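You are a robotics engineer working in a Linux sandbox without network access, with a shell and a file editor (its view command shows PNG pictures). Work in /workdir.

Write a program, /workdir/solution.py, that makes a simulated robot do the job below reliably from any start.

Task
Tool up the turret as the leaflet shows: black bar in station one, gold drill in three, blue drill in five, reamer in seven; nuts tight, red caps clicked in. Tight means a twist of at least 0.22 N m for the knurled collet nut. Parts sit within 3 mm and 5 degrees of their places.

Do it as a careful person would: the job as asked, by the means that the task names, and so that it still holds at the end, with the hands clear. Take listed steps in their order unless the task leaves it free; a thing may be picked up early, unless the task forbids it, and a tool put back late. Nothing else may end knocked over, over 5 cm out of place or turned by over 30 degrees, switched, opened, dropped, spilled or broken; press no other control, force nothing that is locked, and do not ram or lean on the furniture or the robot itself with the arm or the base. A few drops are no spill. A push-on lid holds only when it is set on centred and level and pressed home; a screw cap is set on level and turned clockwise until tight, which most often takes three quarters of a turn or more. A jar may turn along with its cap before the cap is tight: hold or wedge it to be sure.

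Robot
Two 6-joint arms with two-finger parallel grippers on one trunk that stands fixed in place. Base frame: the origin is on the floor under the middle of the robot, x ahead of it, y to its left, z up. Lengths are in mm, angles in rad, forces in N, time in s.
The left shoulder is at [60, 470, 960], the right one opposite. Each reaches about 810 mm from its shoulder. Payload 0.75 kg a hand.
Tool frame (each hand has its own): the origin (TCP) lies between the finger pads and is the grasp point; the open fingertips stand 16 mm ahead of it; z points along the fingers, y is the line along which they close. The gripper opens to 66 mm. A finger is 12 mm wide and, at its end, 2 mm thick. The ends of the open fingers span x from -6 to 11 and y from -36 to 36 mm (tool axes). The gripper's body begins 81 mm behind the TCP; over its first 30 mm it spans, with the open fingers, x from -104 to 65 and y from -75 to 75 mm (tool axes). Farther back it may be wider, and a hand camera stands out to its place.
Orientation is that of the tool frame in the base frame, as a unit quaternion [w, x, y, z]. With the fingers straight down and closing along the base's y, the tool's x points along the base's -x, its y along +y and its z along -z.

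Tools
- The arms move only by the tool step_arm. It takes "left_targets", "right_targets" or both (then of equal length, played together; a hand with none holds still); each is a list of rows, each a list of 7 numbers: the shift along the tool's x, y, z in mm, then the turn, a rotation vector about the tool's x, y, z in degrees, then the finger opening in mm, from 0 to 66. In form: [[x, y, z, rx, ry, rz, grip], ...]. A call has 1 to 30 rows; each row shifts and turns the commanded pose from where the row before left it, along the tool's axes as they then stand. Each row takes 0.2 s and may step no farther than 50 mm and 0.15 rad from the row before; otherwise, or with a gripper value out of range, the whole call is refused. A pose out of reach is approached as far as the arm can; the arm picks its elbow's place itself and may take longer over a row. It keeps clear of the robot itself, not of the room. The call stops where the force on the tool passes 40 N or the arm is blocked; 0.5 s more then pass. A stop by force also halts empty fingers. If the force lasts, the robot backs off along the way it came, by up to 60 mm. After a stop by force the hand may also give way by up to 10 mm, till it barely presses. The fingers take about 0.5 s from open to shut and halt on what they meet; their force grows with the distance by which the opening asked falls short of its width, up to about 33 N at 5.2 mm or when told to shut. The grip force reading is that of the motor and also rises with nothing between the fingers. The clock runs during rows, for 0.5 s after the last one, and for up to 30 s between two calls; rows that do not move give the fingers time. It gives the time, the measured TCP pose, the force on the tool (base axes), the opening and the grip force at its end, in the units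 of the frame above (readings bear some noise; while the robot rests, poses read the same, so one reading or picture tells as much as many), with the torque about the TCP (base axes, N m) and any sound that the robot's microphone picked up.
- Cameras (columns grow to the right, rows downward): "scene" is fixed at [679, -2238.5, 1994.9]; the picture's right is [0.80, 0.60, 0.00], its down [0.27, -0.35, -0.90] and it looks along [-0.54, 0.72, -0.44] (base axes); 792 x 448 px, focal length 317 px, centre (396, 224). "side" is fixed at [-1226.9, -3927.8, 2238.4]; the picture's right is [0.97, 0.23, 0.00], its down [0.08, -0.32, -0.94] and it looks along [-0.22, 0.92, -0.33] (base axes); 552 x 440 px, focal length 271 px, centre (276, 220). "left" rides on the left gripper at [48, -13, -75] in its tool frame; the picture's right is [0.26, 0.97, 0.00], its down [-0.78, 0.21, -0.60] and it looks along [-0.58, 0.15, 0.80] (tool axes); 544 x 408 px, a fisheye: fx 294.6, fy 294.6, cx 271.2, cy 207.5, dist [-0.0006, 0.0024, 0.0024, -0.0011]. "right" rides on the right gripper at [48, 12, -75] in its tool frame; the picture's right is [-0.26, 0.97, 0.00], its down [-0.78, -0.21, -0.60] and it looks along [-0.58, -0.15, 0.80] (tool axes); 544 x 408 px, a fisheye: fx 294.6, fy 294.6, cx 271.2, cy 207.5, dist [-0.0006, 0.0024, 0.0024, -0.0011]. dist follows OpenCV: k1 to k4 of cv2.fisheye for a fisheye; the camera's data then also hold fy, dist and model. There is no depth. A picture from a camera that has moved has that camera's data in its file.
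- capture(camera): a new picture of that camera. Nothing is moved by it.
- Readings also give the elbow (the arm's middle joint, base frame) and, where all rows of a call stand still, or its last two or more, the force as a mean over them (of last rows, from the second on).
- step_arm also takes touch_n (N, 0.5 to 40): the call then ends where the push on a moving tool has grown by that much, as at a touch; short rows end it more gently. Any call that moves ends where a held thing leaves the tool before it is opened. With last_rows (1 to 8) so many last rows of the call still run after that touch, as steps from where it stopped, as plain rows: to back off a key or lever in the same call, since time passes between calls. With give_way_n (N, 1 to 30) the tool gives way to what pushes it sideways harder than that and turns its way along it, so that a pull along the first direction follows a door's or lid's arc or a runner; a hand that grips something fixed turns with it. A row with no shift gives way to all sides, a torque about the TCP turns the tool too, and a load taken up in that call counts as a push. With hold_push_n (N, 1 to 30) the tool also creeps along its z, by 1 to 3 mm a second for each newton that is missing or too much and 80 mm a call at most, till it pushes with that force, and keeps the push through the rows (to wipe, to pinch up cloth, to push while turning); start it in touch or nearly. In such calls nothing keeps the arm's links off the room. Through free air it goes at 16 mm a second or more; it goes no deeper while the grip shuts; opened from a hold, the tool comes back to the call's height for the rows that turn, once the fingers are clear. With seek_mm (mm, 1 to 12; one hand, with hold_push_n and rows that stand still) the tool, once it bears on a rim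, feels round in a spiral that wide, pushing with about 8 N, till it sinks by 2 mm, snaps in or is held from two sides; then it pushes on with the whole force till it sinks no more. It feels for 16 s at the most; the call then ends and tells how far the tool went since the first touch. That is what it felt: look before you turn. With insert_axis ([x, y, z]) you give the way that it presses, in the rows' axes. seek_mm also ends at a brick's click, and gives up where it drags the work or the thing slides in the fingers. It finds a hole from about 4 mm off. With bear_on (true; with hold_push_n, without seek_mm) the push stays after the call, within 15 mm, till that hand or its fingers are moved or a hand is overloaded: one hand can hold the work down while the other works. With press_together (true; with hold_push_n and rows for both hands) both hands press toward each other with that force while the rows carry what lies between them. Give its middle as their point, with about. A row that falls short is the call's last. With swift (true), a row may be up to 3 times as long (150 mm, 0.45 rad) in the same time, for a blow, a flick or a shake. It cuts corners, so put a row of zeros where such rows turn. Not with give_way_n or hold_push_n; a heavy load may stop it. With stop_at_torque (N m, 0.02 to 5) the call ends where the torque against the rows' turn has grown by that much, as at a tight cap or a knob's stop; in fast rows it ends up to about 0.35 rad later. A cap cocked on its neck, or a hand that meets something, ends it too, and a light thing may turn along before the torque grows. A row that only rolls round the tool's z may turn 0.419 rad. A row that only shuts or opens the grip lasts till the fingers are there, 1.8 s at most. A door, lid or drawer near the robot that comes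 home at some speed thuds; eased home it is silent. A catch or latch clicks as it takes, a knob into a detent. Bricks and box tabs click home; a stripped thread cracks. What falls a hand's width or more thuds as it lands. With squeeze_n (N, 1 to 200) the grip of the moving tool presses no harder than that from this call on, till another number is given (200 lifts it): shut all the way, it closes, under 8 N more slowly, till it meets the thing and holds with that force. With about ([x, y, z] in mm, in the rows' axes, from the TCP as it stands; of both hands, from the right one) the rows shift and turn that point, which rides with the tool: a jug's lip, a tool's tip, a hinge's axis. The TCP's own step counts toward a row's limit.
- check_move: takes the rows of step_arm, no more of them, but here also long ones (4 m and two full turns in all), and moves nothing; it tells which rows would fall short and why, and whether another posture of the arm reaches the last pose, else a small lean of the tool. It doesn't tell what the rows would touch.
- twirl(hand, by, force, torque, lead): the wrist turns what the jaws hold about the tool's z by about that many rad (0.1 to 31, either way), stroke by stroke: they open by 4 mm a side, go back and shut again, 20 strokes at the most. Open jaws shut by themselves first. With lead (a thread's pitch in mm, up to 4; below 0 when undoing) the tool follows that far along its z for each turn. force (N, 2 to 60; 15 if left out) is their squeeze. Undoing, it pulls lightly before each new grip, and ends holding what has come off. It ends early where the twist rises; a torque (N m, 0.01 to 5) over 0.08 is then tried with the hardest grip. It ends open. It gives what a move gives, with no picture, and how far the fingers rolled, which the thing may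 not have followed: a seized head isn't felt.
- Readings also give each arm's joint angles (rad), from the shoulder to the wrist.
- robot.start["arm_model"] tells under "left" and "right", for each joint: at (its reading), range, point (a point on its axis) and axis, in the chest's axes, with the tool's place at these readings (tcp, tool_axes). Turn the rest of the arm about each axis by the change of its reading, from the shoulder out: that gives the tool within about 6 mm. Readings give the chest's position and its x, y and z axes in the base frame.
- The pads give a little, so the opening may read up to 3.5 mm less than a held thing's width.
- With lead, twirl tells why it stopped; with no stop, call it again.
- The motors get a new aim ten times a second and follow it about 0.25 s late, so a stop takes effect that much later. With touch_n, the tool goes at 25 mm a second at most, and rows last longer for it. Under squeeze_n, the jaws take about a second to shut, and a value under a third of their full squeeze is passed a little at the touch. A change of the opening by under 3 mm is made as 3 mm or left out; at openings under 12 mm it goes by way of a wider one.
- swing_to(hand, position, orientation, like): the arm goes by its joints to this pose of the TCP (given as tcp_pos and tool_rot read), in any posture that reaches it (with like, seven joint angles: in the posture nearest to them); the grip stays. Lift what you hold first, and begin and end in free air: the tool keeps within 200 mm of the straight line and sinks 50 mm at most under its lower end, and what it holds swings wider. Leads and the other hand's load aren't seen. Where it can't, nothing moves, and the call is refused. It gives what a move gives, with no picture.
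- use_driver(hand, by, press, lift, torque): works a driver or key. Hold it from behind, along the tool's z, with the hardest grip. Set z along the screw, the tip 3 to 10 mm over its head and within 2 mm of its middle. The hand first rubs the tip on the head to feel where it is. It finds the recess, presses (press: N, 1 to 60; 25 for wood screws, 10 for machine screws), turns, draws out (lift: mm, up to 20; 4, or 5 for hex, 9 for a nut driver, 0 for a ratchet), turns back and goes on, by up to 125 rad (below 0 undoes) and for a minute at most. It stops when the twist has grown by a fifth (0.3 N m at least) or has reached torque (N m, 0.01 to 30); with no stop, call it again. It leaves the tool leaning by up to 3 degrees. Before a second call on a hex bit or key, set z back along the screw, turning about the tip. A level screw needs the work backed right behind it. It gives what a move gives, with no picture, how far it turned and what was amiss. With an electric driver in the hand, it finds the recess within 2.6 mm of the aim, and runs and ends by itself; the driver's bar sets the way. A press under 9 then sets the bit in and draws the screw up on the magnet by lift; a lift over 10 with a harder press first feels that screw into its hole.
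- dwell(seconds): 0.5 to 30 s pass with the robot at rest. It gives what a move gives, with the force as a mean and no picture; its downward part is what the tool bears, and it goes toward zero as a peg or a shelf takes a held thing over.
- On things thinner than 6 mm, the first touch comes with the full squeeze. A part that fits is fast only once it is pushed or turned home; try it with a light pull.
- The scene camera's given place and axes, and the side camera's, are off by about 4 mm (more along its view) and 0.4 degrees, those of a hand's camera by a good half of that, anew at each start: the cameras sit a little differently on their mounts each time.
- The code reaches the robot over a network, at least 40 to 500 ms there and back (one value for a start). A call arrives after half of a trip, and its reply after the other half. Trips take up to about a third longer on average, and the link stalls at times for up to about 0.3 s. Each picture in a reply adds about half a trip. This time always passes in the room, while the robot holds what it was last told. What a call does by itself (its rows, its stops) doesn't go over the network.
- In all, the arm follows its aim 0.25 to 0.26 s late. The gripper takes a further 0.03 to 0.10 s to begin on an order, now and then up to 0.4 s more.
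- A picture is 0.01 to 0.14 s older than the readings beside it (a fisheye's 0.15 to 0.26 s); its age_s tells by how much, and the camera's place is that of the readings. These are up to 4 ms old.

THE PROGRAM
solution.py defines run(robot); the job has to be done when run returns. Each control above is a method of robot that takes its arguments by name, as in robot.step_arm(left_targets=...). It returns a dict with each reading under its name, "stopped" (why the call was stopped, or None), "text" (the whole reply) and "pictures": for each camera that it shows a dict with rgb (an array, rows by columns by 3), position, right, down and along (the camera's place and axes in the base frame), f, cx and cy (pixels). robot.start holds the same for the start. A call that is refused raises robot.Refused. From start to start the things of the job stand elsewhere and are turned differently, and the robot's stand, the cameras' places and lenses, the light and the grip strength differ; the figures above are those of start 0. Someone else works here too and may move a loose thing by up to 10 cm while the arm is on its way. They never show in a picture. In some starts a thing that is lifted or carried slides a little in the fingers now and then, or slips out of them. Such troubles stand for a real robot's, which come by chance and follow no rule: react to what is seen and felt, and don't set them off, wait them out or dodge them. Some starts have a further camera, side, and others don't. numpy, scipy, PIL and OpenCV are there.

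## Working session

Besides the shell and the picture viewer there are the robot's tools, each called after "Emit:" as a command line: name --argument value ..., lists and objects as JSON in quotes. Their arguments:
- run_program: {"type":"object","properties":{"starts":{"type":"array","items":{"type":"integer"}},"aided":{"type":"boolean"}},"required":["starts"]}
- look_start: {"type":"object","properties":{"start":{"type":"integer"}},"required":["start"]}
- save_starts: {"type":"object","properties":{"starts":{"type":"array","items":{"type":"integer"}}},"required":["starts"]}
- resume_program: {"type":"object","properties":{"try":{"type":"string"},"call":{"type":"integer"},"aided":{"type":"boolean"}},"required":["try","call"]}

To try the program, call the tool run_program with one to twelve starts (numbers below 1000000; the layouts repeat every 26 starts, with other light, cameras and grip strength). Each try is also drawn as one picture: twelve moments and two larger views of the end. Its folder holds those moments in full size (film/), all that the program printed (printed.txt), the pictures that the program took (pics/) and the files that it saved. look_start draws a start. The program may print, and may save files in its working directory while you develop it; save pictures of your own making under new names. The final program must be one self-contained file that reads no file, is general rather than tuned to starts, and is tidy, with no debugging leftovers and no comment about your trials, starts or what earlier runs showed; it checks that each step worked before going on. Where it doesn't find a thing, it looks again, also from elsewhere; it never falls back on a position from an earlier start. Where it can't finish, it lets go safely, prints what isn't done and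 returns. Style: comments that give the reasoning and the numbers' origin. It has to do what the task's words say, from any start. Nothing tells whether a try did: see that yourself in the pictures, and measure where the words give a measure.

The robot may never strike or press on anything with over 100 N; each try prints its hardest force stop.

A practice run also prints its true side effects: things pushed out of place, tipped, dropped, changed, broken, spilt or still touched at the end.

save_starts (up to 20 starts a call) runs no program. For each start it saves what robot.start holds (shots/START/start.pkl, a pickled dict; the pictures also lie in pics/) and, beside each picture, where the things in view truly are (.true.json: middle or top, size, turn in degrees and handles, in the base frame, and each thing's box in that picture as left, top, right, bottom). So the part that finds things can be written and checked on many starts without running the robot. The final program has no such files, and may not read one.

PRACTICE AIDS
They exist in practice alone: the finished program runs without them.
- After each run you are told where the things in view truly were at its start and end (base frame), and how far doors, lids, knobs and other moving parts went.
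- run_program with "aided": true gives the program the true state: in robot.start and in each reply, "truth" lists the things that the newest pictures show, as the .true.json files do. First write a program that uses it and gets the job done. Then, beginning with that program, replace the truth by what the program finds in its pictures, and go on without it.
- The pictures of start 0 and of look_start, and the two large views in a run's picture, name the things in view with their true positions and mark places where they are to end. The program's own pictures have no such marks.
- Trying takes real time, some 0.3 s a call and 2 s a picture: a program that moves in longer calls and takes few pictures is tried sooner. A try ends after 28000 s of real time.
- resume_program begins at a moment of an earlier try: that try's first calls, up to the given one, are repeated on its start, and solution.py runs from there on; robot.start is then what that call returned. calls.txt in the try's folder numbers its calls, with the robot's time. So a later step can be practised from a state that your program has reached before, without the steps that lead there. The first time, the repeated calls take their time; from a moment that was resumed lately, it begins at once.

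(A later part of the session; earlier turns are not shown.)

```bash
cd /workdir; cat src/j_hands.py
```

```text
# --------------------------------------------------------------------------- handling the parts
LOOKING_HEIGHT = 18.0  # with the foot this far over a mouth, the camera sees both
ENTRY_TRIES = 4


def giving(hand, q, point):
    """How the joints give when a point of the tool is pushed straight up, for each mm that it rises."""
    lever = jacobian(hand, q, forward(hand, q)(point))[2]
    way = lever * [1, 1, 1, 3, 3, 3]  # the wrist's joints are about three times as soft
    return way / (way @ lever)


def close_on(rig, kind, hold, tool):
    """Comes in from the backed-off pose and shuts the fingers on the part."""
    hand = hold.hand
    # Each move starts from where the last one truly ended, so short ones keep to the line.
    for distance in (28, 12):
        rig.glide(hand, backed_off(tool, distance), rest=1)
    rig.settle(hand, tool, hold.pad, (1.0, 1.2), 4)
    rig.set_grip(hand, 0)
    # The pads give by up to 3.5 mm.
    if not -4.5 < rig.arms[hand].opening - grip_width(kind, hold.height) < 2.5:
        raise Trouble(f"the fingers did not close on the {kind.name}")


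def let_go(rig, hand, opening):
    """Opens and backs off along the fingers."""
    rig.relax(hand)
    rig.set_grip(hand, opening)
    rig.arms[hand].load = None
    tool = rig.tool(hand)
    for distance in (12, BACK_OFF):
        rig.glide(hand, backed_off(tool, distance), rest=1)


class Carry:
    """One part in one hand, from taking it to letting it go."""

    def __init__(self, scout, part, hold):
        self.scout, self.rig, self.part, self.hold = scout, scout.rig, part, hold
        self.hand, self.arm, self.kind = hold.hand, scout.rig.arms[hold.hand], part.kind
        self.view = None  # the newest one; it tells what the arm's readings are off by hereabouts
        self.site = self.approach = None
        self.clicks = self.rig.clicks

    @property
    def clicked(self):
        return self.rig.clicks > self.clicks

    @property
    def holds(self):
        return self.arm.opening > self.kind.radius_at(0) / 2

    def take(self, site, approach):
        scout, rig, part, hand, hold = self.scout, self.rig, self.part, self.hand, self.hold
        scout.park(OTHER[hand])
        rig.attempt = [(site.pose.p, hold)]
        views = [scout.look_at(hand, part.middle, 250)]
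        if views[0]:
            scout.check_unmoved(views[0])
        rig.set_grip(hand, approach.opening)
        scout.travel(hand, rig.calibration.joints(hand, backed_off(hold.tool(site.pose, approach.spin))), rest=2)
        self.view = scout.look(hand)
        scout.check_unmoved(self.view)
        scout.confirm(part, [view for view in views + [self.view] if view])
        moved = Pose(part.pose.p, turn_onto(site.pose.R[:, 2], part.pose.R[:, 2]) @ site.pose.R)
        close_on(rig, self.kind, hold, scout.for_arm(self.view, hold.tool(moved, approach.spin)))
        # Shutting has centred the part between the fingers and squared it to them.
        grasp = rig.tool(hand).inv() @ scout.for_arm(self.view, part.pose)
        axis, pad = grasp.R[:, 2], grasp(UP * hold.height)
        part.grasp = grasp.turned(turn_onto(axis, axis * [1, 0, 1]), pad).shifted(-pad * [0, 1, 0])
        part.pose, self.arm.load = None, part
        self.rise(site.lift)
        self.look()

    def rise(self, height):
        """Goes straight up.

        Where the part lags, by its weight or because it binds, the next step is led the way that the
        joints give. The pull is then straight up, and does not cock the part in its hole.
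        """
        rig, hand = self.rig, self.hand
        start, risen, lag = rig.tool(hand), 0.0, 0.0
        for _ in range(round(height / 8) + 6):
            if risen > height - 3:
                return
            up = min(risen + (8 if lag or risen < 4 else 16), height)
            path = rig.line(hand, rig.tool(hand), start.shifted(UP * (up - lag)))
            rig.follow(hand, [q + lag * giving(hand, q, self.hold.pad) for q in path])
            risen = rig.tool(hand).p[2] - start.p[2]
            lag = min(up - risen, 8.0) if up - risen > 4 else 0.0
        raise Trouble(f"the {self.kind.name} does not come up")

    def look(self):
        """Takes a picture and finds how the part sits in the fingers."""
        part = self.part
        view = self.view = self.scout.look(self.hand)
        if not self.holds:
            raise Trouble(f"the {self.kind.name} has left the fingers")
        pose, solids = view.tool @ part.grasp, self.scout.solids()
        R = np.kron(np.eye(2), view.tool.R)
        # Between the pads it can slide and pivot, but hardly leave their middle plane.
        doubt = R @ np.diag(spread([1.5, 0.5, 1.5], [1.5, 3, 1.5]) ** 2) @ R.T
        fit = Fit(self.kind, pose, doubt, [view], solids, (8, 5, 3, 2))
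        if fit.agrees < 0.5:
            pad, axis = view.tool(self.hold.pad), pose.R[:, 2]
            slid = [pose.shifted(slide * axis).turned(turn(view.tool.R[:, 1] * pivot * DEG), pad)
                    for slide in range(-15, 16, 5) for pivot in range(-32, 33, 8)]
            best = max((Fit(self.kind, start, 4 * doubt, [view], solids, (8, 5, 3, 2)) for start in slid),
                       key=lambda other: other.agrees)
            fit = best if best.agrees > max(0.45, fit.agrees + 0.12) else fit
        if fit.agrees > 0.35:
            part.grasp = view.tool.inv() @ fit.pose
        view.blockers += part.solids(view.tool @ part.grasp)
        return fit

    def tool_for(self, foot):
        """The tool's pose that has the part's foot there and its axis as the site wants it."""
        grasp, R = self.part.grasp, self.hold.tool(self.site.pose, self.approach.spin).R
        R = turn_onto(R @ grasp.R[:, 2], self.site.pose.R[:, 2]) @ R
        return self.scout.for_arm(self.view, Pose(foot - R @ grasp.p, R))

    def foot(self):
        """Where the part's foot is by the arm's readings."""
        return self.scout.for_arm(self.view, Pose(np.zeros(3))).inv()(self.rig.tool(self.hand)(self.part.grasp.p))

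    def bring_over(self, site, approach):
        held = Hold.of(self.hand, self.part.grasp)
        self.site, self.approach, self.rig.attempt = site, approach, [(site.pose.p, self.hold)]
        if abs(held.lean - self.hold.lean) > 5 * DEG or abs(held.height - self.hold.height) > 4:
            self.hold, self.approach = held, best_approach(self.rig, held, site)
            if self.approach is None:
                raise Trouble(f"the {self.kind.name} has shifted too far in the fingers")
        over = self.tool_for(site.pose.p + UP * site.lift)
        self.scout.travel(self.hand, self.rig.calibration.joints(self.hand, over), rest=1)

    def put(self, site, approach):
        """Brings the part to the site and lets it go there."""
        self.bring_over(site, approach)
        if site.mouth:
            self.insert(site.mouth, site.pose.p)
        else:
            self.set_down(site.pose.p)
        self.part.pose = site.pose
        let_go(self.rig, self.hand, self.approach.opening)

    def set_down(self, foot, mouth=None):
        self.hover(foot)
        self.feel_down(self.find_mouth(mouth, foot), 0.0, 0)
        self.lower(foot[2])

    def insert(self, mouth, foot):
        """Gets the part through the mouth and down to its seat."""
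        rim = 0.0
        for attempt in range(ENTRY_TRIES):
            self.hover(mouth.point)
            point = self.find_mouth(mouth, mouth.point)
            # A picture tells least along the line of sight. If the foot has come to bear higher or
            # lower than the rim should be, then that is how far off it is along that line.
            sight = point - self.view.camera.p
            point = point + sight / sight[2] * rim * (attempt % 2)
            entered = self.feel_down(point, 5.0, 12)
            if entered:
                if mouth.guides:
                    self.lower(foot[2])
                else:
                    self.set_down(foot, mouth)
                if self.kind is CAP and self.foot()[2] < foot[2] + 9:
                    self.click_in()
                if self.clicked or self.foot()[2] < foot[2] + 6:
                    return
            rim = 0.0 if entered else float(np.clip(self.foot()[2] - mouth.point[2], -5, 5))
            self.rig.relax(self.hand)
            self.rise(max(mouth.point[2] + 8 - self.foot()[2], 8))
        raise Trouble(f"the {self.kind.name} does not go in")

    def put_away(self, slots):
        """Sets the part down wherever that is easiest with the hold that it has."""
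        bench, solids = self.scout.bench, self.scout.solids()
        self.rig.relax(self.hand)
        self.rise(lift_to_clear(self.kind, self.rig.tool(self.hand) @ self.part.grasp, solids))
        self.look()
        self.hold = Hold.of(self.hand, self.part.grasp)
        for sites in (standing_rests(self.kind, bench, solids, slots), lying_rests(self.kind, bench, solids)):
            sites = [site for site in sites if best_approach(self.rig, self.hold, site)]
            if sites:
                site = min(sites, key=lambda other: other.options[self.hold.key].cost)
                return self.put(site, site.options[self.hold.key])
        raise Trouble(f"there is no place for the {self.kind.name}")

    def find_mouth(self, mouth, point):
        """Where a point on a mouth's axis truly is: the part that forms it has some play in its own seat."""
        if mouth is None or mouth.part is None:
            return point
        fit = self.scout.refit(mouth.part, [self.view], SEATED)
        return (fit.pose @ mouth.part.pose.inv())(point) if fit.agrees > PRESENT else point

    def hover(self, point):
        """Brings the foot to where the camera sees both it and the point below, and looks."""
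        self.rig.relax(self.hand)
        goal = point + UP * LOOKING_HEIGHT
        # Short moves keep to the line. The last one goes down, as will all that follow.
        for up in np.arange(max(self.foot()[2] - goal[2] - 14, 10), 7, -14):
            self.rig.glide(self.hand, self.tool_for(goal + UP * up), rest=1)
        self.rig.glide(self.hand, self.tool_for(goal), rest=1)
        axis = self.part.grasp.R[:, 2]
        self.look()
        if angle_between(axis, self.part.grasp.R[:, 2]) > 1.5 * DEG:
            self.rig.glide(self.hand, self.tool_for(goal), rest=1)

    def sink(self, move):
        """A step down. As long as the foot follows, it bears on nothing, and the command has no lead."""
        before = self.foot()[2]
        self.rig.shift(self.hand, move)
        if self.foot()[2] < before + min(0.5 * move[2], -1.2):
            self.arm.aim = None

    def feel_down(self, point, depth, rubs):
        """Steers the foot down to a point and tells whether it got that much deeper.

        The joints stick and slip, so the foot comes down about a millimetre off, which is what the
        chamfers only just catch. Where it lands on the rim, it is rubbed round there with some 4 N,
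        in a spiral that slowly widens to meet what the picture had wrong.
        """
        rubbed = 0
        for _ in range(rubs + 24):
            foot, lead = self.foot(), self.arm.lead
            if foot[2] < point[2] - depth + 1:
                return True
            bears = lead[2] < (-8 if foot[2] < point[2] + 3 else -16)
            rubbed += bears
            if rubbed > rubs or norm(lead[:2]) > 10:
                break
            aim = point + 0.55 * math.sqrt(max(rubbed - 3, 0)) * flat(2.4 * rubbed)
            down = 0.0 if bears else np.clip((foot[2] - point[2]) / 3, 2.5, 5)
            self.sink(np.r_[(0.8 if bears else 0.5) * (aim - foot)[:2], -down])
        return False

    def drag(self, other, end):
        """Dips the held tool into the bore of a loose part and draws that along to the end place."""
        top = UP * other.kind.length
        # Rubbing on the rim would only push the part about, so each try comes down afresh.
        for attempt in range(16):
            self.hover(other.pose(top))
            fit = self.scout.refit(other, [self.view], STANDING)
            other.pose = fit.pose if fit.agrees > PRESENT else other.pose
            if self.feel_down(other.pose(top) + 0.5 * math.sqrt(attempt) * flat(2.4 * attempt), DIP, 0):
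                break
        else:
            raise Trouble(f"the {self.kind.name} does not go into the {other.kind.name}")
        self.rig.relax(self.hand)
        for place in np.linspace(other.pose.p, end, math.ceil(norm(end - other.pose.p) / 12) + 1)[1:]:
            self.rig.glide(self.hand, self.tool_for(place + top - UP * DIP), rest=1)
        other.pose = Pose(self.foot() * [1, 1, 0] + UP * end[2])
        self.rise(DIP + 15)

    def lower(self, level):
        """Goes on down till the part bears on something, as a rule with its foot on that level."""
        for _ in range(24):
            left, lead = self.foot()[2] - level, -self.arm.lead[2]
            # Short of its level, a lead alone may be the friction of a stretched arm.
            stuck = lead > 26 or (lead > 12 and self.arm.force[2] > 14)
            if stuck or (left < 2.5 and lead > 5) or left < -10:
                return
            self.sink(-UP * np.clip(left - lead, 3, 10))

    def click_in(self):
        """Presses till the cap snaps in. The soft joints give the 15 to 20 N when led 10 to 30 mm deeper."""
        for _ in range(10):
            if self.clicked or norm(self.arm.force) > 36:
                return
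            hand, q, foot = self.hand, self.arm.q, self.part.grasp.p
            self.rig.shift(hand, -4 * jacobian(hand, q, forward(hand, q)(foot))[:3] @ giving(hand, q, foot))


# ------------------------------------------------------------------------------------ the nuts
PITCH, THREAD_LENGTH = 1.5, 6.0  # the nut comes down by this much in a turn, and in all
NUT_GRIP, NUT_OPENING, FLANGE_GRIP = 15.0, 56.0, 46.0
SPIN_STEP = 10 * DEG


def stances(rig, hold, site, opening):
    """For each spin round the site: what speaks against holding it so, and the posture; or None."""
    own, solids, found = hand_balls(hold.hand, opening), site.nearby(330), []
    for spin in np.arange(36) * SPIN_STEP:
        tool = hold.tool(site.pose, spin)
        postures = postures_for(rig, hold.hand, [tool, backed_off(tool)])
        gap = -1.0
        if postures:
            swept = [placed(own, backed_off(tool, distance)) for distance in (0, BACK_OFF / 2, BACK_OFF)]
            gap = clearance(np.vstack(swept + [link_balls(links(hold.hand, postures[0])[1])]), solids, 7.0)
        found.append((ill_repute(rig, hold, site) + strain(postures[0]) + 2.5 * (7.0 - gap), postures[0]) if gap > 1.5 else None)
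    return found


def arcs(found, count):
    """The runs of that many stances that the arm can swing through: (first index, cost of the worst)."""
    for first in range(36):
        run = [found[(first + k) % 36] for k in range(count)]
        if all(run) and all(np.abs(a[1] - b[1]).max() < 0.5 for a, b in zip(run, run[1:])):
            yield first, max(cost for cost, _ in run)


class Spanner:
    """One hand on the nut or on its holder, swinging round their axis."""

    def __init__(self, scout, part, hold, spin, opening):
        self.scout, self.rig, self.part, self.hold = scout, scout.rig, part, hold
        self.hand, self.spin, self.opening = hold.hand, spin, opening
        self.view = None

    def tool(self, spin, sunk=0.0):
        tool = self.hold.tool(Pose(self.part.pose.p - UP * sunk), spin)
        return self.scout.for_arm(self.view, tool) if self.view else tool

    def arrive(self):
        self.rig.set_grip(self.hand, self.opening)
        self.scout.travel(self.hand, self.rig.calibration.joints(self.hand, backed_off(self.tool(self.spin))), rest=2)
        self.view = self.scout.look(self.hand)
        close_on(self.rig, self.part.kind, self.hold, self.tool(self.spin))

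    def swing(self, first, last, sunk=(0.0, 0.0), pressing=False):
        count = math.ceil(abs(last - first) / (7 * DEG))
        path = [self.rig.calibration.joints(self.hand, self.tool(spin, depth))
                for spin, depth in np.linspace((first, sunk[0]), (last, sunk[1]), count + 1)[1:]]
        if any(map(beyond_reserve, path)):
            raise Trouble(f"the {self.hand} arm cannot swing round the {self.part.kind.name}")
        self.rig.follow(self.hand, path, rest=1, pressing=pressing)

    def grip_anew(self, spin, sunk=0.0):
        """Opens, swings back from that spin to where the stroke begins, and shuts again."""
        self.rig.relax(self.hand)
        self.rig.set_grip(self.hand, self.opening)
        self.swing(spin, self.spin, (sunk, sunk))
        self.rig.settle(self.hand, self.tool(self.spin, sunk), self.hold.pad, (1.2, 1.2), 3)
        self.rig.set_grip(self.hand, 0)

    def twist(self):
        """The torque about the axis that the hand feels, in N m, counter-clockwise."""
        arm = self.rig.arms[self.hand]
        return (arm.moment + cross((self.rig.tool(self.hand).p - self.part.pose.p) / 1000, arm.force))[2]

    def leave(self):
        let_go(self.rig, self.hand, self.opening)


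def plan_run_down(scout, nut, seat):
    """The cost, hold, first spin and length of the best strokes for turning the nut; or None."""
    site, best = Site(NUT, seat, scout.solids([nut])), None
    for hold in (Hold(hand, lean * DEG, NUT_GRIP) for hand in HANDS for lean in range(0, 71, 10)):
        found = stances(scout.rig, hold, site, NUT_OPENING)
        for count in (4, 6, 9, 13, 19, 25):
            for first, cost in arcs(found, count):
                # Each stroke is one more chance to jog the nut, so few long ones are better.
                cost += 36 / (count - 1)
                if best is None or cost < best[0]:
                    best = cost, hold, (first + count - 1) * SPIN_STEP, (count - 1) * SPIN_STEP
    return best


def run_down(scout, nut, seat):
    """Turns the nut down its thread with one hand; returns pictures of it afterwards."""
    plan = plan_run_down(scout, nut, seat)
    if plan is None:
        raise Trouble("there is no room to turn the nut")
    _, hold, spin, stroke = plan
    scout.park(OTHER[hold.hand])
    spanner, left = Spanner(scout, nut, hold, spin, NUT_OPENING), max(nut.pose.p[2] - seat.p[2], 0.0)
    scout.rig.attempt = [(seat.p, hold)]
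    spanner.arrive()
    # The holder is dragged along by up to a tenth of each stroke.
    count = math.ceil(1.1 * left / PITCH * 2 * math.pi / stroke) + 1
    sunk = np.minimum(np.arange(count + 1) * PITCH * stroke / (2 * math.pi), left)
    for k in range(count):
        if k:
            spanner.grip_anew(spin - stroke, sunk[k])
        # Bearing down a little lets the thread take.
        spanner.swing(spin, spin - stroke, (sunk[k] + 1.0, sunk[k + 1] + 1.5))
    spanner.leave()
    # From above, its height is hard to tell.
    views = [scout.look(hold.hand), scout.look_at(hold.hand, nut.middle, 230, leans=(40, 32, 48, 24, 16))]
    return [view for view in views if view]


def plan_tightening(scout, chuck, limit):
    """A hand on the nut and one on the holder's flange, with room for one of them to turn by 30 degrees.

    Returns the one that turns and the one that holds; or None if that would cost more than the limit.
    """
    holder, nut = Part(COLLET_HOLDER, Pose(chuck.pose.p)), Part(NUT, Pose(chuck.pose(UP * NUT_FOOT)))
    rig, options = scout.rig, {}
    solids = scout.solids([chuck]) + [rod for rod in chuck.solids() if rod.foot[2] > nut.middle[2]]
    for hand in HANDS:
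        for part, height in ((nut, NUT_GRIP), (holder, FLANGE_GRIP)):
            site = Site(part.kind, part.pose, solids)
            for lean in range(20, 81, 10):
                hold = Hold(hand, lean * DEG, height)
                found = stances(rig, hold, site, 2 * part.kind.radius + 14)
                for count in (1, 4):
                    options.setdefault((hand, part, count), []).extend(
                        (cost, hold, [found[(first + k) % 36][1] for k in range(count)], first * SPIN_STEP)
                        for first, cost in arcs(found, count))
    # Hands that come from opposite sides push the chuck about least; from one side they have no room.
    pairs = [(a[0] + b[0] + 3 + 3 * facing, turned, a, held, b)
             for hand in HANDS for turned, held in ((nut, holder), (holder, nut))
             for a in options[hand, turned, 4] for b in options[OTHER[hand], held, 1]
             for facing in [math.cos(a[3] + 1.5 * SPIN_STEP - b[3])] if facing < 0 and a[1].lean + b[1].lean > 75 * DEG]
    best = None
    for cost, turned, a, held, b in sorted(pairs, key=lambda pair: pair[0])[:1500]:
        if cost > limit:
            break
        other = [Balls("other arm", rig.balls(b[1].hand, b[2][0], OPEN))]
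        gap = min(clearance(rig.balls(a[1].hand, q, OPEN), other, 14.0) for q in (a[2][0], a[2][-1]))
        if gap > 3 and cost + 14 - gap < limit:
            limit, best = cost + 14 - gap, (turned, a, held, b)
    if best is None:
        return None
    turned, a, held, b = best
    # The nut is turned clockwise, or else the holder against the clock.
    return (Spanner(scout, turned, a[1], a[3] + 3 * SPIN_STEP * (turned is nut), 2 * turned.kind.radius + 14),
            Spanner(scout, held, b[1], b[3], 2 * held.kind.radius + 14))


def tighten(turner, keeper):
    """Turns till the twist has been well over 0.22 N m in three strokes.

    The joints' friction adds some 0.2 N m to what the turning hand reads, and hides some of the
    twist from the holding one. The pads slip at 0.3 to 0.6 N m, so more cannot be counted on.
    """
    way, firm = -1 if turner.part.kind is NUT else 1, 0
    turner.rig.attempt = [(spanner.part.pose.p, spanner.hold) for spanner in (turner, keeper)]
    lower, upper = sorted((turner, keeper), key=lambda spanner: spanner.part.kind is NUT)
    upper.scout.park(upper.hand)
    lower.arrive()
    upper.arrive()
    for _ in range(24):
        spin, twists = turner.spin, [0.0]
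        while len(twists) <= 10 and twists[-1] < 0.55:
            turner.swing(spin, spin + way * 3 * DEG, pressing=True)
            spin += way * 3 * DEG
            twists.append(min(-way * turner.twist() - 0.2, way * keeper.twist()))
        firm += sorted(twists)[-2] > 0.26
        if firm == 3:
            turner.leave()
            keeper.leave()
            return
        turner.grip_anew(spin)
    raise Trouble("the nut does not get tight")
```

```bash
cd /workdir; cat src/k_job.py
```

```text
# ------------------------------------------------------------------------------------ the job
class Step:
    """One part's place in the turret: how deep its foot goes into the station, or into an earlier part."""

    def __init__(self, kind, number, depth, into=None, over=None):
        self.kind, self.number, self.depth, self.into, self.over = kind, number, depth, into, over
        self.part = None
        self.done = self.clicked = False
        self.failures = 0

    def __str__(self):
        return f"the {self.kind.name} of station {self.number}"

    @property
    def ready(self):
        return all(step.done for step in (self.into, self.over) if step)

    def mouth(self, bench):
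        if self.into is None:
            return Mouth(bench(station(self.number)))
        below = self.into.part
        return Mouth((below.pose if below else self.into.pose(bench))(UP * self.into.kind.length), below)

    def pose(self, bench):
        return Pose(self.mouth(bench).point - UP * self.depth)

    def is_home(self, bench, pose):
        """Whether a part with this pose is down in its seat; a nut may also be anywhere on its thread."""
        height = pose.p[2] - self.pose(bench).p[2]
        return -2.2 - THREAD_LENGTH * (self.kind is NUT) < height < 2.2

    def accept(self, part):
        self.part, part.step = part, self

    def site(self, bench, solids):
        mouth = self.mouth(bench)
        if self.over:
            # The nut is narrowest at its top, which meets the tool's end when the foot is this far past it.
            mouth = Mouth(self.over.part.pose(UP * (self.over.kind.length - 20)), self.over.part, guides=False)
        return Site(self.kind, self.pose(bench), solids, mouth)


class ChuckStep(Step):
    """What is left of a collet station's four steps once the nut has joined their parts: to tighten it."""

    def __init__(self, kind, number):
        super().__init__(kind, number, SHANK)
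        self.home, self.tight = number, False

    def __str__(self):
        return f"the {self.kind.name} for station {self.home}"

    def send_to(self, number):
        self.number, self.part.step, self.part = number, None, None


def leaflet_steps():
    """The steps in the leaflet's order. The depths are those of the parts' shanks and bores."""
    caps = [Step(CAP, number, 14.5) for number in (2, 4, 6, 8)]
    holders = [Step(COLLET_HOLDER, number, SHANK) for number in (7, 3)]
    collets = [Step(COLLET, holder.number, 25.0, holder) for holder in holders]
    tools = [Step(kind, collet.number, 38.0, collet) for kind, collet in zip((REAMER, GOLD_DRILL), collets)]
    nuts = [Step(NUT, holder.number, 3.0, holder, tool) for holder, tool in zip(holders, tools)]
    borers = [Step(BORING_HOLDER, number, SHANK) for number in (5, 1)]
    sleeves = [Step(SLEEVE, borer.number, 29.0, borer) for borer in borers]
    bars = [Step(kind, sleeve.number, 39.0, sleeve) for kind, sleeve in zip((BLUE_DRILL, BLACK_BAR), sleeves)]
    return caps + holders + collets + tools + nuts + borers + sleeves + bars


MOST_FAILURES = 7
AWKWARD, AWKWARD_FOR_TWO = 7.0, 27.0  # costs above these mean a stretched arm or little room


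class Job:
    def __init__(self, robot):
        self.rig = Rig(robot)
        self.scout = Scout(self.rig)
        self.steps = leaflet_steps()
        self.carry = None
        self.lost = 0  # parts that a thorough search has not brought to light
        self.stocktakings = 0

    @property
    def loose(self):
        return [part for part in self.scout.parts if not part.step]

    def slots(self, kind):
        """Holes for a part to stand in, as mouth and depth. A tool has its rack, and collets and sleeves that are empty."""
        bench, depth = self.scout.bench, RACKS["tool rack"][1] - TOOL_SLOTS[0][2]
        if kind not in TOOLS:
            return [(Mouth(bench(station(number))), SHANK) for number in (1, 3, 5, 7)]
        return [(Mouth(bench(slot + UP * depth)), depth) for slot in TOOL_SLOTS] + [
            (step.mouth(bench), step.depth) for step in self.steps if step.kind in TOOLS and step.ready and not step.part]

    def source(self, part, more=()):
        return Site(part.kind, part.pose, self.scout.solids([part]) + list(more))

    def fit_at(self, step, views, highest):
        """The best fit of the step's part on its axis, from its seat up to that much higher."""
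        pose, solids = step.pose(self.scout.bench), self.scout.solids([step.part, self.carry and self.carry.part])
        doubt = np.diag(spread([0.8, 0.8, 2.0], 1.0) ** 2)
        fits = [Fit(step.kind, pose.shifted(UP * up), doubt, views, solids)
                for up in np.arange(-THREAD_LENGTH * (step.kind is NUT), highest, 3.0)]
        return max(fits, key=lambda fit: fit.merit + 0.08 * step.is_home(self.scout.bench, fit.pose))

    def review(self, step, views):
        """Brings what is known about a step's place up to date."""
        scout, part = self.scout, step.part
        if not step.ready:
            gone = True
        elif part:
            near = views_of(part.middle, views, scout.solids([part]))
            fit = near and scout.refit(part, near, SEATED)
            gone = fit and fit.count > 80 and fit.merit < 0.2
        else:
            gone, near = False, views_of(step.mouth(scout.bench).point + 10 * UP, views, scout.solids())
            fit = near and step.kind in scout.missing() and self.fit_at(step, near, step.depth + 6)
            if fit and fit.merit > SURE:
                scout.parts.append(Part(step.kind, fit.pose))
                if step.is_home(scout.bench, fit.pose) and (step.clicked or step.kind is not CAP):
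                    step.accept(scout.parts[-1])
        if part and gone:
            scout.parts.remove(part)
            step.part, step.done = None, False

    def take_stock(self):
        """Finds all the parts anew; while some are missing, it looks again from elsewhere."""
        scout, views, self.carry = self.scout, [], None
        self.stocktakings += 1
        for distance, swing in ((320, 0.25 * (self.stocktakings % 3 - 1)), (270, 0.5), (250, -0.5)):
            views += scout.survey(distance, swing)
            scout.find_leaflet(views)
            scout.parts = [part for part in scout.parts if part.step]
            for step in self.steps:
                self.review(step, views)
            scout.find_loose(views, [Pose(mouth.point - UP * depth) for mouth, depth in self.slots(REAMER)])
            if len(scout.missing()) <= self.lost:
                break
        self.lost = len(scout.missing())

    def best_way(self, parts, site_for):
        """The cheapest way for one of the parts to its site: cost, first carry, part and site; or None."""
        best = None
        for part in parts:
            site = site_for(part)
            way = first_leg(self.rig, self.source(part), site, self.slots(part.kind), best[0] if best else math.inf)
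            best = (*way, part, site) if way else best
        return best

    def move(self, part, leg):
        self.carry = Carry(self.scout, part, leg.hold)
        self.carry.take(leg.source, leg.taking)
        self.carry.put(leg.target, leg.target.options[leg.hold.key])

    def set_aside(self, part, neighbour=None):
        """Moves a part to where it can still be taken when the turret is complete, and the neighbour too."""
        bench, best = self.scout.bench, None
        source = self.source(part)
        built = [rod for step in self.steps if step.kind is not part.kind for rod in step.kind.rods(step.pose(bench))]
        for site in standing_rests(part.kind, bench, source.solids + built * part.kind.stands, self.slots(part.kind)):
            later = taking_cost(self.rig, site)
            if neighbour and later < AWKWARD:
                solids = self.scout.solids([part, neighbour]) + part.solids(site.pose)
                later = max(later, taking_cost(self.rig, Site(neighbour.kind, neighbour.pose, solids)) / 2)
            way = later < AWKWARD and norm(site.pose.p - part.pose.p) > 20 and first_leg(
                self.rig, source, site, [], best[0] - later if best else math.inf)
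            best = (way[0] + later, way[1]) if way else best
        if best:
            self.move(part, best[1])
        return bool(best)

    def drag(self, part, cost, limit):
        """Drags a part over the table to where taking it costs less, with a tool dipped into its bore.

        The limit is on the cost of reaching it with the tool. Returns whether the part was dragged.
        """
        scout = self.scout
        if not part.kind.bore or part.pose.R[2, 2] < 0.99 or abs(part.pose.p[2] - scout.bench.p[2]) > 1:
            return False
        dipped = Pose(part.pose(UP * (part.kind.length - DIP)))
        for _ in range(3):
            way = self.best_way([stick for stick in self.loose if stick.kind in TOOLS],
                                lambda stick: Site(stick.kind, dipped, scout.solids([stick]), limit=limit))
            if way is None:
                break
            _, leg, stick, site = way
            if leg.target is not site:
                self.move(stick, leg)
                continue
            end = best_drag(self.rig, leg, Site(part.kind, part.pose, scout.solids([part, stick])), cost - LEG_COST)
            if end is None:
                break
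            self.carry = Carry(scout, stick, leg.hold)
            self.carry.take(leg.source, leg.taking)
            self.carry.bring_over(site, site.options[leg.hold.key])
            self.carry.drag(part, end)
            self.carry.put_away(self.slots(stick.kind))
            return True
        return False

    def draw_near(self):
        """Parts behind the turret can only be got at while it is still low, so they are seen to early."""
        for part in self.loose:
            cost = taking_cost(self.rig, Site(part.kind, part.pose, self.scout.solids(self.loose)))
            if cost > 2 * AWKWARD:
                self.drag(part, cost, AWKWARD + 1)

    def candidates(self, step):
        """The loose parts that a step can use. One that is already part of the way in is the one to go on with."""
        parts, place = [part for part in self.loose if part.kind is step.kind], step.pose(self.scout.bench).p
        return [part for part in parts if norm((part.middle - place)[:2]) < 8] or parts

    def make_way(self, step):
        """Moves aside the parts that lie on the step's place, or that it would put out of reach."""
        pose = step.pose(self.scout.bench)
        balls, rods = placed(step.kind.balls, pose), step.kind.rods(pose)
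        for part in self.loose:
            if self.candidates(step) == [part]:
                continue
            if min(clearance(balls + [0, 0, up, 0], part.solids()) for up in (0, 20, 40)) < 4:
                if not self.set_aside(part):
                    raise Trouble(f"a {part.kind.name} is in the way")
            elif norm((part.middle - pose.p)[:2]) < 230 and part.kind.stands:
                after = taking_cost(self.rig, self.source(part, rods))
                if after > AWKWARD and after > taking_cost(self.rig, self.source(part)) + 0.5:
                    self.set_aside(part)

    def uncover(self, part):
        """Makes a part easier to take, by moving a neighbour or dragging it off; returns whether it could."""
        cost = taking_cost(self.rig, self.source(part))
        for other in sorted(self.loose, key=lambda other: norm(other.middle - part.middle))[1:6]:
            freed = taking_cost(self.rig, Site(part.kind, part.pose, self.scout.solids([part, other])))
            if other.kind.stands and freed + LEG_COST < cost and self.set_aside(other, part):
                return True
        return cost > 2 * AWKWARD and self.drag(part, cost, math.inf)

    def fetch(self, step):
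        """Brings the handiest part of its kind to the step's place."""
        scout = self.scout
        for _ in range(5):
            best = self.best_way(self.candidates(step), lambda part: step.site(scout.bench, scout.solids([part])))
            if (best is None or best[0] > 2 * LEG_COST) and any(map(self.uncover, self.candidates(step))):
                continue
            if best is None:
                raise Trouble("there is no way to fetch it")
            _, leg, part, target = best
            try:
                self.move(part, leg)
            finally:
                if self.carry.site is target:
                    step.clicked = self.carry.clicked
            if leg.target is target:
                return part
        raise Trouble("it is still on its way")

    def screw_on(self, step):
        """Turns the nut down. From then on the four parts of its station are one chuck, with one step."""
        scout, seat = self.scout, step.pose(self.scout.bench).shifted(-UP * THREAD_LENGTH)
        fit = self.fit_at(step, run_down(scout, step.part, seat), 13)
        step.part.pose = fit.pose
        if fit.merit < PRESENT or fit.pose.p[2] > seat.p[2] + 2.5:
            raise Trouble("it has not come down its thread")
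        chuck = ChuckStep(chuck_of(step.over.kind), step.number)
        chuck.accept(Part(chuck.kind, step.into.part.pose))
        self.steps.insert(self.steps.index(step), chuck)
        scout.parts.append(chuck.part)
        scout.kit.append(chuck.kind)
        for joined in (step, step.over, step.over.into, step.into):
            self.steps.remove(joined)
            scout.parts.remove(joined.part)
            scout.kit.remove(joined.kind)

    def finish_chuck(self, step):
        """Tightens a chuck. Where that is awkward for two hands, it goes for that to station one, which both reach."""
        # The last two tries are kept for getting it back to its own station.
        if not step.tight and (step.number == step.home or step.failures < MOST_FAILURES - 2):
            can_go = step.failures < MOST_FAILURES - 2 and not any(other.number == 1 and other.part for other in self.steps)
            hands = plan_tightening(self.scout, step.part, AWKWARD_FOR_TWO if can_go else math.inf)
            if hands:
                tighten(*hands)
                step.tight = True
            elif can_go:
                step.send_to(1)
            else:
                raise Trouble("there is no room for both hands")
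        elif step.number != step.home:
            step.send_to(step.home)
        else:
            step.done = True

    def do(self, step):
        scout = self.scout
        if step.part is None:
            # The right hand can pass a tool to the left one only once there is a collet to stand it in.
            if step.failures < 2 and (step is self.steps[0] or step.kind in TOOLS):
                self.draw_near()
            self.make_way(step)
            part = self.fetch(step)
            fit = self.fit_at(step, [scout.look(self.carry.hand)], 13)
            part.pose = fit.pose
            if fit.merit < PRESENT or not step.is_home(scout.bench, fit.pose):
                raise Trouble("it is not seen in its seat")
            if step.kind is CAP and not step.clicked:
                raise Trouble("it has not clicked in")
            step.accept(part)
        if step.kind is NUT:
            self.screw_on(step)
        elif isinstance(step, ChuckStep):
            self.finish_chuck(step)
        else:
            step.done = True

    def free_hand(self, hand):
        """Puts down what the hand holds, or lets go of what it grips."""
        rig, arm = self.rig, self.rig.arms[hand]
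        for _ in range(3):
            if arm.load and self.carry.holds:
                try:
                    self.carry.put_away(self.slots(self.carry.kind))
                except Trouble as trouble:
                    rig.note_setback()
                    print(f"Putting down the {self.carry.kind.name}: {trouble}.")
        if arm.load and self.carry.holds:
            self.carry.lower(self.scout.bench.p[2])
        if arm.load or arm.grip == 0:
            let_go(rig, hand, arm.opening + 14)

    def withdraw(self):
        """Gets both hands empty and out of the way; returns whether that worked."""
        for attempt in range(4):
            try:
                for hand in HANDS:
                    self.free_hand(hand)
                for hand in HANDS[::(-1) ** attempt]:
                    if attempt > 1:
                        self.rig.glide(hand, backed_off(self.rig.tool(hand), 15).shifted(15 * UP), rest=1)
                    self.scout.park(hand)
                return True
            except Trouble as trouble:
                print(f"Withdrawing: {trouble}.")
        return False

    def work(self):
        """Does the steps in their order. After any trouble the whole bench is looked over again."""
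        known, checked, mishaps = False, False, 0
        while mishaps < 6:
            step = None
            try:
                if not self.scout.calibrated:
                    self.scout.find_bench()
                if not known:
                    self.take_stock()
                    known = True
                # A step that keeps failing waits for the others; they may clear the way for it.
                step = min((step for step in self.steps if step.ready and not step.done and step.failures < MOST_FAILURES),
                           key=lambda step: step.failures // 4, default=None)
                if step:
                    checked = False
                    self.do(step)
                elif checked:
                    return
                else:
                    views, checked, self.carry = self.scout.round_turret(), True, None
                    for other in self.steps:
                        self.review(other, views)
                    known = len(self.scout.missing()) <= self.lost
            except Trouble as trouble:
                print(f"At {step}: {trouble}." if step else f"Looking round: {trouble}.")
                if step:
                    step.failures += 1
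                else:
                    mishaps += 1
                known = False
                self.rig.note_setback()
                mishaps += not self.withdraw()


def run(robot):
    job = Job(robot)
    job.work()
    job.withdraw()
    left = [str(step) for step in job.steps if not step.done]
    print("Not done: " + "; ".join(left) + "." if left else "The turret is tooled up.")
```

```bash
cd /workdir; cat src/f_rig.py; cat exjam.py; cat state.py; cat exres.py
```

```text
# ----------------------------------------------------------------------------- driving the arms
class Trouble(Exception):
    """A step did not come out as it should."""


OPEN = 66.0
STRETCHED = 1.0  # under this elbow angle, the joints' friction alone can read as 40 N on the tool


def slack(q):
    """How far each joint's command has to be ahead of it before friction lets it go.

    Read off the joints' lag in either direction and taken a quarter low, since too much would
    make the arm overshoot. The shoulder's grows with its load, that is with the wrist's reach.
    """
    reach = (about_y(q[1]) @ UPPER_ARM)[0] + FOREARM * math.sin(q[1] + q[2])
    return np.array([2.6, 0.022 * reach, 3.0, 0.5, 1.0, 2.5]) * 1e-3


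def pace(q):
    """The longest row, in mm. A stretched arm goes slowly, since its drag would stop the move."""
    return float(np.clip(45 * (q[2] - 0.45), 10, 40))


def frame(position, axes):
    return Pose(position, Rotation.from_matrix(np.array(axes, float).T).as_matrix())


def picture_pose(picture):
    return frame(picture["position"], [picture[name] for name in ("right", "down", "along")])


def refined(hand, q, pose):
    """Joint readings, sharpened by a reading of the tool's pose; both are rounded."""
    J = jacobian(hand, q) / spread(0.2, 0.06)[:, None]
    miss = forward(hand, q).step_to(pose) / spread(0.2, 0.06)
    return q + np.linalg.solve(J.T @ J + np.eye(6) / (0.15 * DEG) ** 2, J.T @ miss)


class Arm:
    def __init__(self, hand):
        self.hand = hand
        self.way = np.zeros(6)  # the direction in which each joint last went
        self.grip = OPEN
        self.load = None
        self.aim = None  # while it feels its way or presses: the posture that its command stands for
        self.q = self.opening = self.force = self.moment = None
        self.resting = True
        self.stops = 0  # those that have been put down to friction since the arm was last drawn in

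    @property
    def origin(self):
        """The posture that the next move is reckoned from."""
        return self.q if self.aim is None else self.aim

    @property
    def lead(self):
        """How far the command has gone on without the tool."""
        return forward(self.hand, self.origin).p - forward(self.hand, self.q).p

    def read(self, reply):
        w, *xyz = reply[f"{self.hand}_tool_rot"]
        pose = Pose(reply[f"{self.hand}_tcp_pos"], Rotation.from_quat([*xyz, w]).as_matrix())
        self.q = refined(self.hand, np.array(reply[f"{self.hand}_joint angles"])[REAL_JOINTS], pose)
        self.opening = reply[f"{self.hand}_gripper_width"]
        self.force, self.moment = (np.array(reply[f"{self.hand}_{name}"]) for name in ("contact_force", "moment"))

    def row(self, shift=(0, 0, 0), rotation=(0, 0, 0)):
        return [float(v) for v in (*shift, *np.degrees(rotation), self.grip)]

    def rows(self, path):
        """The rows that lead the joints from where they are along the path.

        Each joint's command leads by its slack, so that it sets off at once when it turns back.
        """
        rows, q = [], self.origin
        command = forward(self.hand, q + self.way * slack(q))
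        for goal in path:
            self.way = np.where(np.abs(goal - q) > 0.6e-3, np.sign(goal - q), self.way)
            speeds = [jacobian(self.hand, posture) @ (goal - q) for posture in np.linspace(q, goal, 3)]
            count = max(math.ceil(max(norm(v[:3]) / min(pace(q), pace(goal)), norm(v[3:]) / 0.12, 1)) for v in speeds)
            for posture in np.linspace(q, goal, count + 1)[1:]:
                step = command.step_to(forward(self.hand, posture + self.way * slack(posture)))
                # With the change of lead added, a step may pass the 50 mm and 0.15 rad that a row can take.
                parts = math.ceil(max(norm(step[:3]) / 49, norm(step[3:]) / 0.147, 1))
                for _ in range(parts):
                    rows.append(self.row(step[:3] @ command.R / parts, step[3:] @ command.R / parts))
                    command = command.nudged(step / parts)
            q = goal
        return rows


class Rig:
    """The robot's controls, in true poses."""

    def __init__(self, robot):
        self.robot = robot
        self.arms = {hand: Arm(hand) for hand in HANDS}
        self.reply = None
        self.clicks = 0
        self.attempt, self.setbacks = [], []  # places and holds: those being tried, and those that went wrong
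        self.read(robot.start)
        self.calibration = Calibration()

    def read(self, reply):
        self.reply = reply
        self.clicks += any(sound in str(reply.get("heard")) for sound in ("snap", "click"))
        for arm in self.arms.values():
            arm.read(reply)
        return reply

    def note_setback(self):
        self.attempt, self.setbacks = [], self.setbacks + self.attempt

    def tool(self, hand):
        return self.calibration.tool(hand, self.arms[hand].q)

    def send(self, hand, rows):
        """Plays the rows; returns False if a stretched arm's own friction may have stopped them."""
        arm = self.arms[hand]
        for first in range(0, len(rows), 30):
            try:
                stopped = self.read(self.robot.step_arm(**{f"{hand}_targets": rows[first:first + 30]}))["stopped"]
            except self.robot.Refused as refusal:
                raise Trouble(f"a move of the {hand} arm was refused: {refusal}") from refusal
            arm.stops = arm.stops + bool(stopped) if arm.q[2] < STRETCHED else 0
            if stopped:
                # A stop puts the command on the tool's measured pose.
                arm.aim, arm.way, arm.resting = None, np.zeros(6), True
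                if "force" in stopped and 0 < arm.stops <= 8:
                    return False
                arm.stops = 0
                raise Trouble(f"the {hand} arm was {stopped}")
        arm.resting = not any(rows[-1][:6])
        return True

    def follow(self, hand, path, rest=0, pressing=False):
        """Leads the arm along a path of postures.

        In free air the next move starts from where this one truly ends, which makes up for sag
        and friction. Against a thing that would pile up the push, so there it starts from the aim.
        """
        arm = self.arms[hand]
        while not self.send(hand, arm.rows(path) + [arm.row()] * rest):
            nearest = min(range(len(path)), key=lambda k: norm(path[k] - arm.q))
            path = path[nearest:]
        arm.aim = path[-1] if pressing else None

    def line(self, hand, start, end, spacing=12.0):
        """The postures along a straight move of the tool, without the first."""
        step = start.step_to(end)
        count = math.ceil(max(norm(step[:3]) / spacing, norm(step[3:]) / 0.1, 1e-6))
        path = [self.calibration.joints(hand, start.nudged(step * k / count)) for k in range(1, count + 1)]
        if any(map(beyond_reserve, path)):
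            raise Trouble(f"the {hand} arm cannot follow a straight line there")
        return path

    def glide(self, hand, goal, spacing=12.0, rest=0, pressing=False):
        start = self.calibration.tool(hand, self.arms[hand].origin)
        self.follow(hand, self.line(hand, start, goal, spacing), rest=rest, pressing=pressing)

    def shift(self, hand, move):
        """Shifts the command without turning it: any turn jogs the wrist by some 4 mrad."""
        arm = self.arms[hand]
        start = forward(hand, arm.origin)
        goal = inverse(hand, start.shifted(move))
        if beyond_reserve(goal):
            raise Trouble(f"the {hand} arm is at the end of its reach")
        count = max(1, math.ceil(norm(move) / 5))
        if self.send(hand, [arm.row(start.R.T @ move / count)] * count + [arm.row()]):
            arm.way = np.where(np.abs(goal - arm.origin) > 1.5e-3, np.sign(goal - arm.origin), arm.way)
            arm.aim = goal

    def settle(self, hand, goal, point, within=(0.8, 1.5), tries=6):
        """Brings a point of the tool to its place in the goal pose, within so much (level, in height).

        The joints stick and slip, so each try ends a little differently; returns the last miss.
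        """
        for attempt in range(tries + 1):
            before = self.tool(hand)(point)
            miss = before - goal(point)
            if attempt == tries or (norm(miss[:2]) < within[0] + 0.1 * attempt and abs(miss[2]) < within[1] + 0.2 * attempt):
                return miss
            self.glide(hand, goal, rest=1, pressing=True)
            if attempt and norm(miss) > 4 and norm(self.tool(hand)(point) - before) < 0.15 * norm(miss):
                raise Trouble(f"something is in the way of the {hand} hand")
            self.arms[hand].aim = None

    def relax(self, hand):
        """Takes back what the command presses with, so that the hand stays put when it opens."""
        arm = self.arms[hand]
        if norm(arm.lead) > 2:
            way = arm.way
            self.shift(hand, -arm.lead)
            arm.way = way
        arm.aim = None

    def set_grip(self, hand, opening):
        arm = self.arms[hand]
        arm.grip = float(np.clip(opening, 0, OPEN))
        while not self.send(hand, [arm.row()]):
            pass

    def picture(self, hand):
        arm = self.arms[hand]
        if not arm.resting:
            # A picture is a quarter of a second older than the readings that go with it.
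            self.send(hand, [arm.row()])
        picture = self.robot.capture(camera=hand)["pictures"][hand]
        # The picture's own pose is the finest reading of the arm that there is.
        arm.q = refined(hand, arm.q, picture_pose(picture) @ MOUNTS[hand].inv())
        return View(hand, picture, arm.q, arm.opening)

    def balls(self, hand, q=None, opening=None):
        """The arm with its hand and load, as balls in the base frame."""
        arm = self.arms[hand]
        q = arm.q if q is None else q
        tool, places, _ = links(hand, q + self.calibration.arm(hand)[:6])
        own = hand_balls(hand, arm.opening if opening is None else opening)
        if arm.load:
            own = np.vstack([own, placed(arm.load.kind.balls, arm.load.grasp)])
        return placed(np.vstack([placed(own, tool), link_balls(places)]), self.calibration.trunks[hand])

    def other_arm(self, hand):
        balls = self.balls(OTHER[hand])
        # The robot keeps a wide berth of its own from the other arm, and stops short within it.
        return Balls("other arm", balls[balls[:, 3] > 8] + [0, 0, 0, 15])

    def route(self, hand, goal, solids):
        """A path of postures to the goal that keeps clear: the straight one, else over the top."""
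        start = self.arms[hand].q
        solids = solids + [self.other_arm(hand)]
        ends = [clearance(self.balls(hand, q), solids) for q in (start, goal)]
        best = None
        for first, last in ((0, 0), (40, 40), (90, 90), (0, 90), (90, 0), (150, 150), (230, 230), (310, 310)):
            path = [start] + [raised(hand, q, up) for q, up in ((start, first), (goal, last)) if up] + [goal]
            postures = between(path)
            spare = math.inf
            for q in postures:
                # On the move the arm trails and cuts corners by up to 20 mm; near the ends, where
                # it is slow, it has only to keep the gap that it has there.
                gone = [norm(forward(hand, q).p - forward(hand, end).p) for end in (start, goal)]
                needed = min(22.0, *(gap - 1.5 + 0.15 * way for gap, way in zip(ends, gone)))
                spare = min(spare, clearance(self.balls(hand, q), solids) - needed, trunk_gap(hand, q) + 5)
                if best and spare < best[0]:
                    break
            if spare >= 0:
                return path[1:]
            if best is None or spare > best[0]:
                best = spare, path[1:]
        if best[0] < -8:
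            raise Trouble(f"the {hand} arm has no clear way")
        return best[1]

    def travel(self, hand, goal, solids, rest=0):
        if beyond_reserve(goal):
            raise Trouble(f"the {hand} arm does not reach there")
        path = [self.arms[hand].q] + self.route(hand, goal, solids)
        # The last twentieth goes in a row of its own, so that the arm does not swing past.
        self.follow(hand, between(path[:-1] + [goal + 0.05 * (path[-2] - goal), goal], 0.5), rest=rest)
        if norm(forward(hand, self.arms[hand].q).p - forward(hand, goal).p) > 45:
            raise Trouble(f"the {hand} arm has not arrived")
OUT=[]
def note(self,start,pull):
    P=self.rig.tool(self.hand);A=about_z(heading(start.p-SHOULDER[self.hand]));d=(P.p-start.p)@A;F=self.arm.force@A
    OUT.append('%.0f:%.1f,%.0f(%.0f,%.0f)'%(pull,d[0],d[2],F[0],F[2]));return d[2]
ELBOW=np.array([0,0,1e-3,0,0,0])
def rise_v(self,height):
    rig,hand,arm=self.rig,self.hand,self.arm;start=rig.tool(hand);kind,pull,pace=MODE[0]
    lever=jacobian(hand,arm.q,forward(hand,arm.q)(self.hold.pad))[2];way=lever*[1,1,.85,2,1.5,1.5];lift=way/(way@lever)
    at=lambda up:rig.calibration.joints(hand,start.shifted(UP*up))
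    z=note(self,start,0)
    if kind=='feel':
        for k in range(8):
            rig.follow(hand,[at(4)+pull*lift],pressing=True);z=note(self,start,pull)
            if z>2.5: break
            pull+=3
        path=[]
    else: path=[at(0)+pull*lift*f for f in (.5,1)]
    rig.follow(hand,path+[at(up)+pull*lift for up in np.arange(4+pace,52+pace,pace)],pressing=True);z=note(self,start,pull)
    if z<37: raise Trouble('slow')
    arm.aim=None;rig.glide(hand,start.shifted(UP*height))
MODE=[None]
def run(robot):
    R=Spy(robot);job=Job(R);load_state(job,STATE_PATH);rig=job.rig;sc=job.scout
    step=next(s for s in job.steps if s.ready and not s.done);part=job.candidates(step)[0];home=Pose(part.pose.p)
    hand=HAND;sc.park(OTHER[hand]);old=Carry.rise
    try:
      for lean,h,mode in HOLDS:
        MODE[0]=mode;OUT.clear()
        hold=Hold(hand,lean*DEG,h);part.pose=home;site=job.source(part);site.mouth=Mouth(home.p+UP*SHANK);ap=hold.suits(part.kind) and best_approach(rig,hold,site)
        if not ap: log('no',lean,h);continue
        c=job.carry=Carry(sc,part,hold);Carry.rise=rise_v
        try: c.take(site,ap);r='ok'
        except Trouble as t: r=str(t)[:30]
        Carry.rise=old
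        log('JT',lean,h,'spin %.0f'%(ap.spin/DEG),mode,r,len(OUT),' '.join(OUT))
        if r=='ok': c.put(site,ap)
        elif c.arm.load:
            log('   after',rig.tool(hand).p[2]-hold.tool(home,0).p[2],c.arm.force);rig.relax(hand)
            c.lower(home.p[2]);let_go(rig,hand,ap.opening)
    except Trouble as t: print('TROUBLE',t)
    finally: save_views()

def P2(p): return None if p is None else (p.p,p.R)
def P1(p): return None if p is None else Pose(*p)
def get_state(job):
    sc=job.scout;c=sc.calibration
    return dict(x=c.x,guess=c.guess,doubt=c.doubt,bench=P2(c.bench),sight=[(h,q,P2(s),i) for h,q,s,i in c.sightings],ms=[(h,P2(m),i) for h,m,i in c.mount_sightings],
      parts=[(p.kind.name,P2(p.pose),P2(p.grasp),job.steps.index(p.step) if p.step else None) for p in sc.parts],leaflet=P2(sc.leaflet),wood=sc.wood,done=[s.done for s in job.steps],
      chucks=[(s.home,s.number,s.tight) for s in job.steps if isinstance(s,ChuckStep)],setbacks=[(p,h.hand,h.lean,h.height) for p,h in sc.rig.setbacks],
      arms={h:(a.way,a.grip,sc.parts.index(a.load) if a.load else None) for h,a in sc.rig.arms.items()})
def set_state(job,st):
    sc=job.scout;c=sc.calibration
    c.x,c.guess,c.doubt=st['x'],st['guess'],st['doubt'];c.sightings=[(h,q,P1(s),i) for h,q,s,i in st['sight']];c.mount_sightings=[(h,P1(m),i) for h,m,i in st['ms']]
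    c.bench=P1(st['bench']);c.update();sc.parts=[]
    for home,number,tight in st.get('chucks',[]):
        step=next(s for s in job.steps if s.kind is NUT and s.number==home);ch=ChuckStep(chuck_of(step.over.kind),home);ch.number,ch.tight=number,tight
        job.steps.insert(job.steps.index(step),ch);sc.kit.append(ch.kind)
        for j in (step,step.over,step.over.into,step.into): job.steps.remove(j);sc.kit.remove(j.kind)
    K={k.name:k for k in sc.kit}
    for n,p,g,k in st['parts']:
        part=Part(K[n],P1(p));part.grasp=P1(g);sc.parts.append(part)
        if k is not None: job.steps[k].accept(part)
    for s,d in zip(job.steps,st['done']): s.done=s.clicked=d
    sc.calibrated=True;sc.leaflet=P1(st['leaflet']);sc.wood=st['wood'];sc.rig.setbacks=[(p,Hold(*h)) for p,*h in st.get('setbacks',[])]
    for h,(w,g,l) in st['arms'].items():
        a=sc.rig.arms[h];a.way,a.grip,a.load=w,g,None if l is None else sc.parts[l]
def run(robot):
    R=Spy(robot);job=Job(R);load_state(job,STATE_PATH)
    try:
        for _ in range(N_STEPS):
            step=next(s for s in job.steps if s.ready and not s.done)
            job.do(step)
    except Trouble as t: print('TROUBLE',t)
    finally: save_views()
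```

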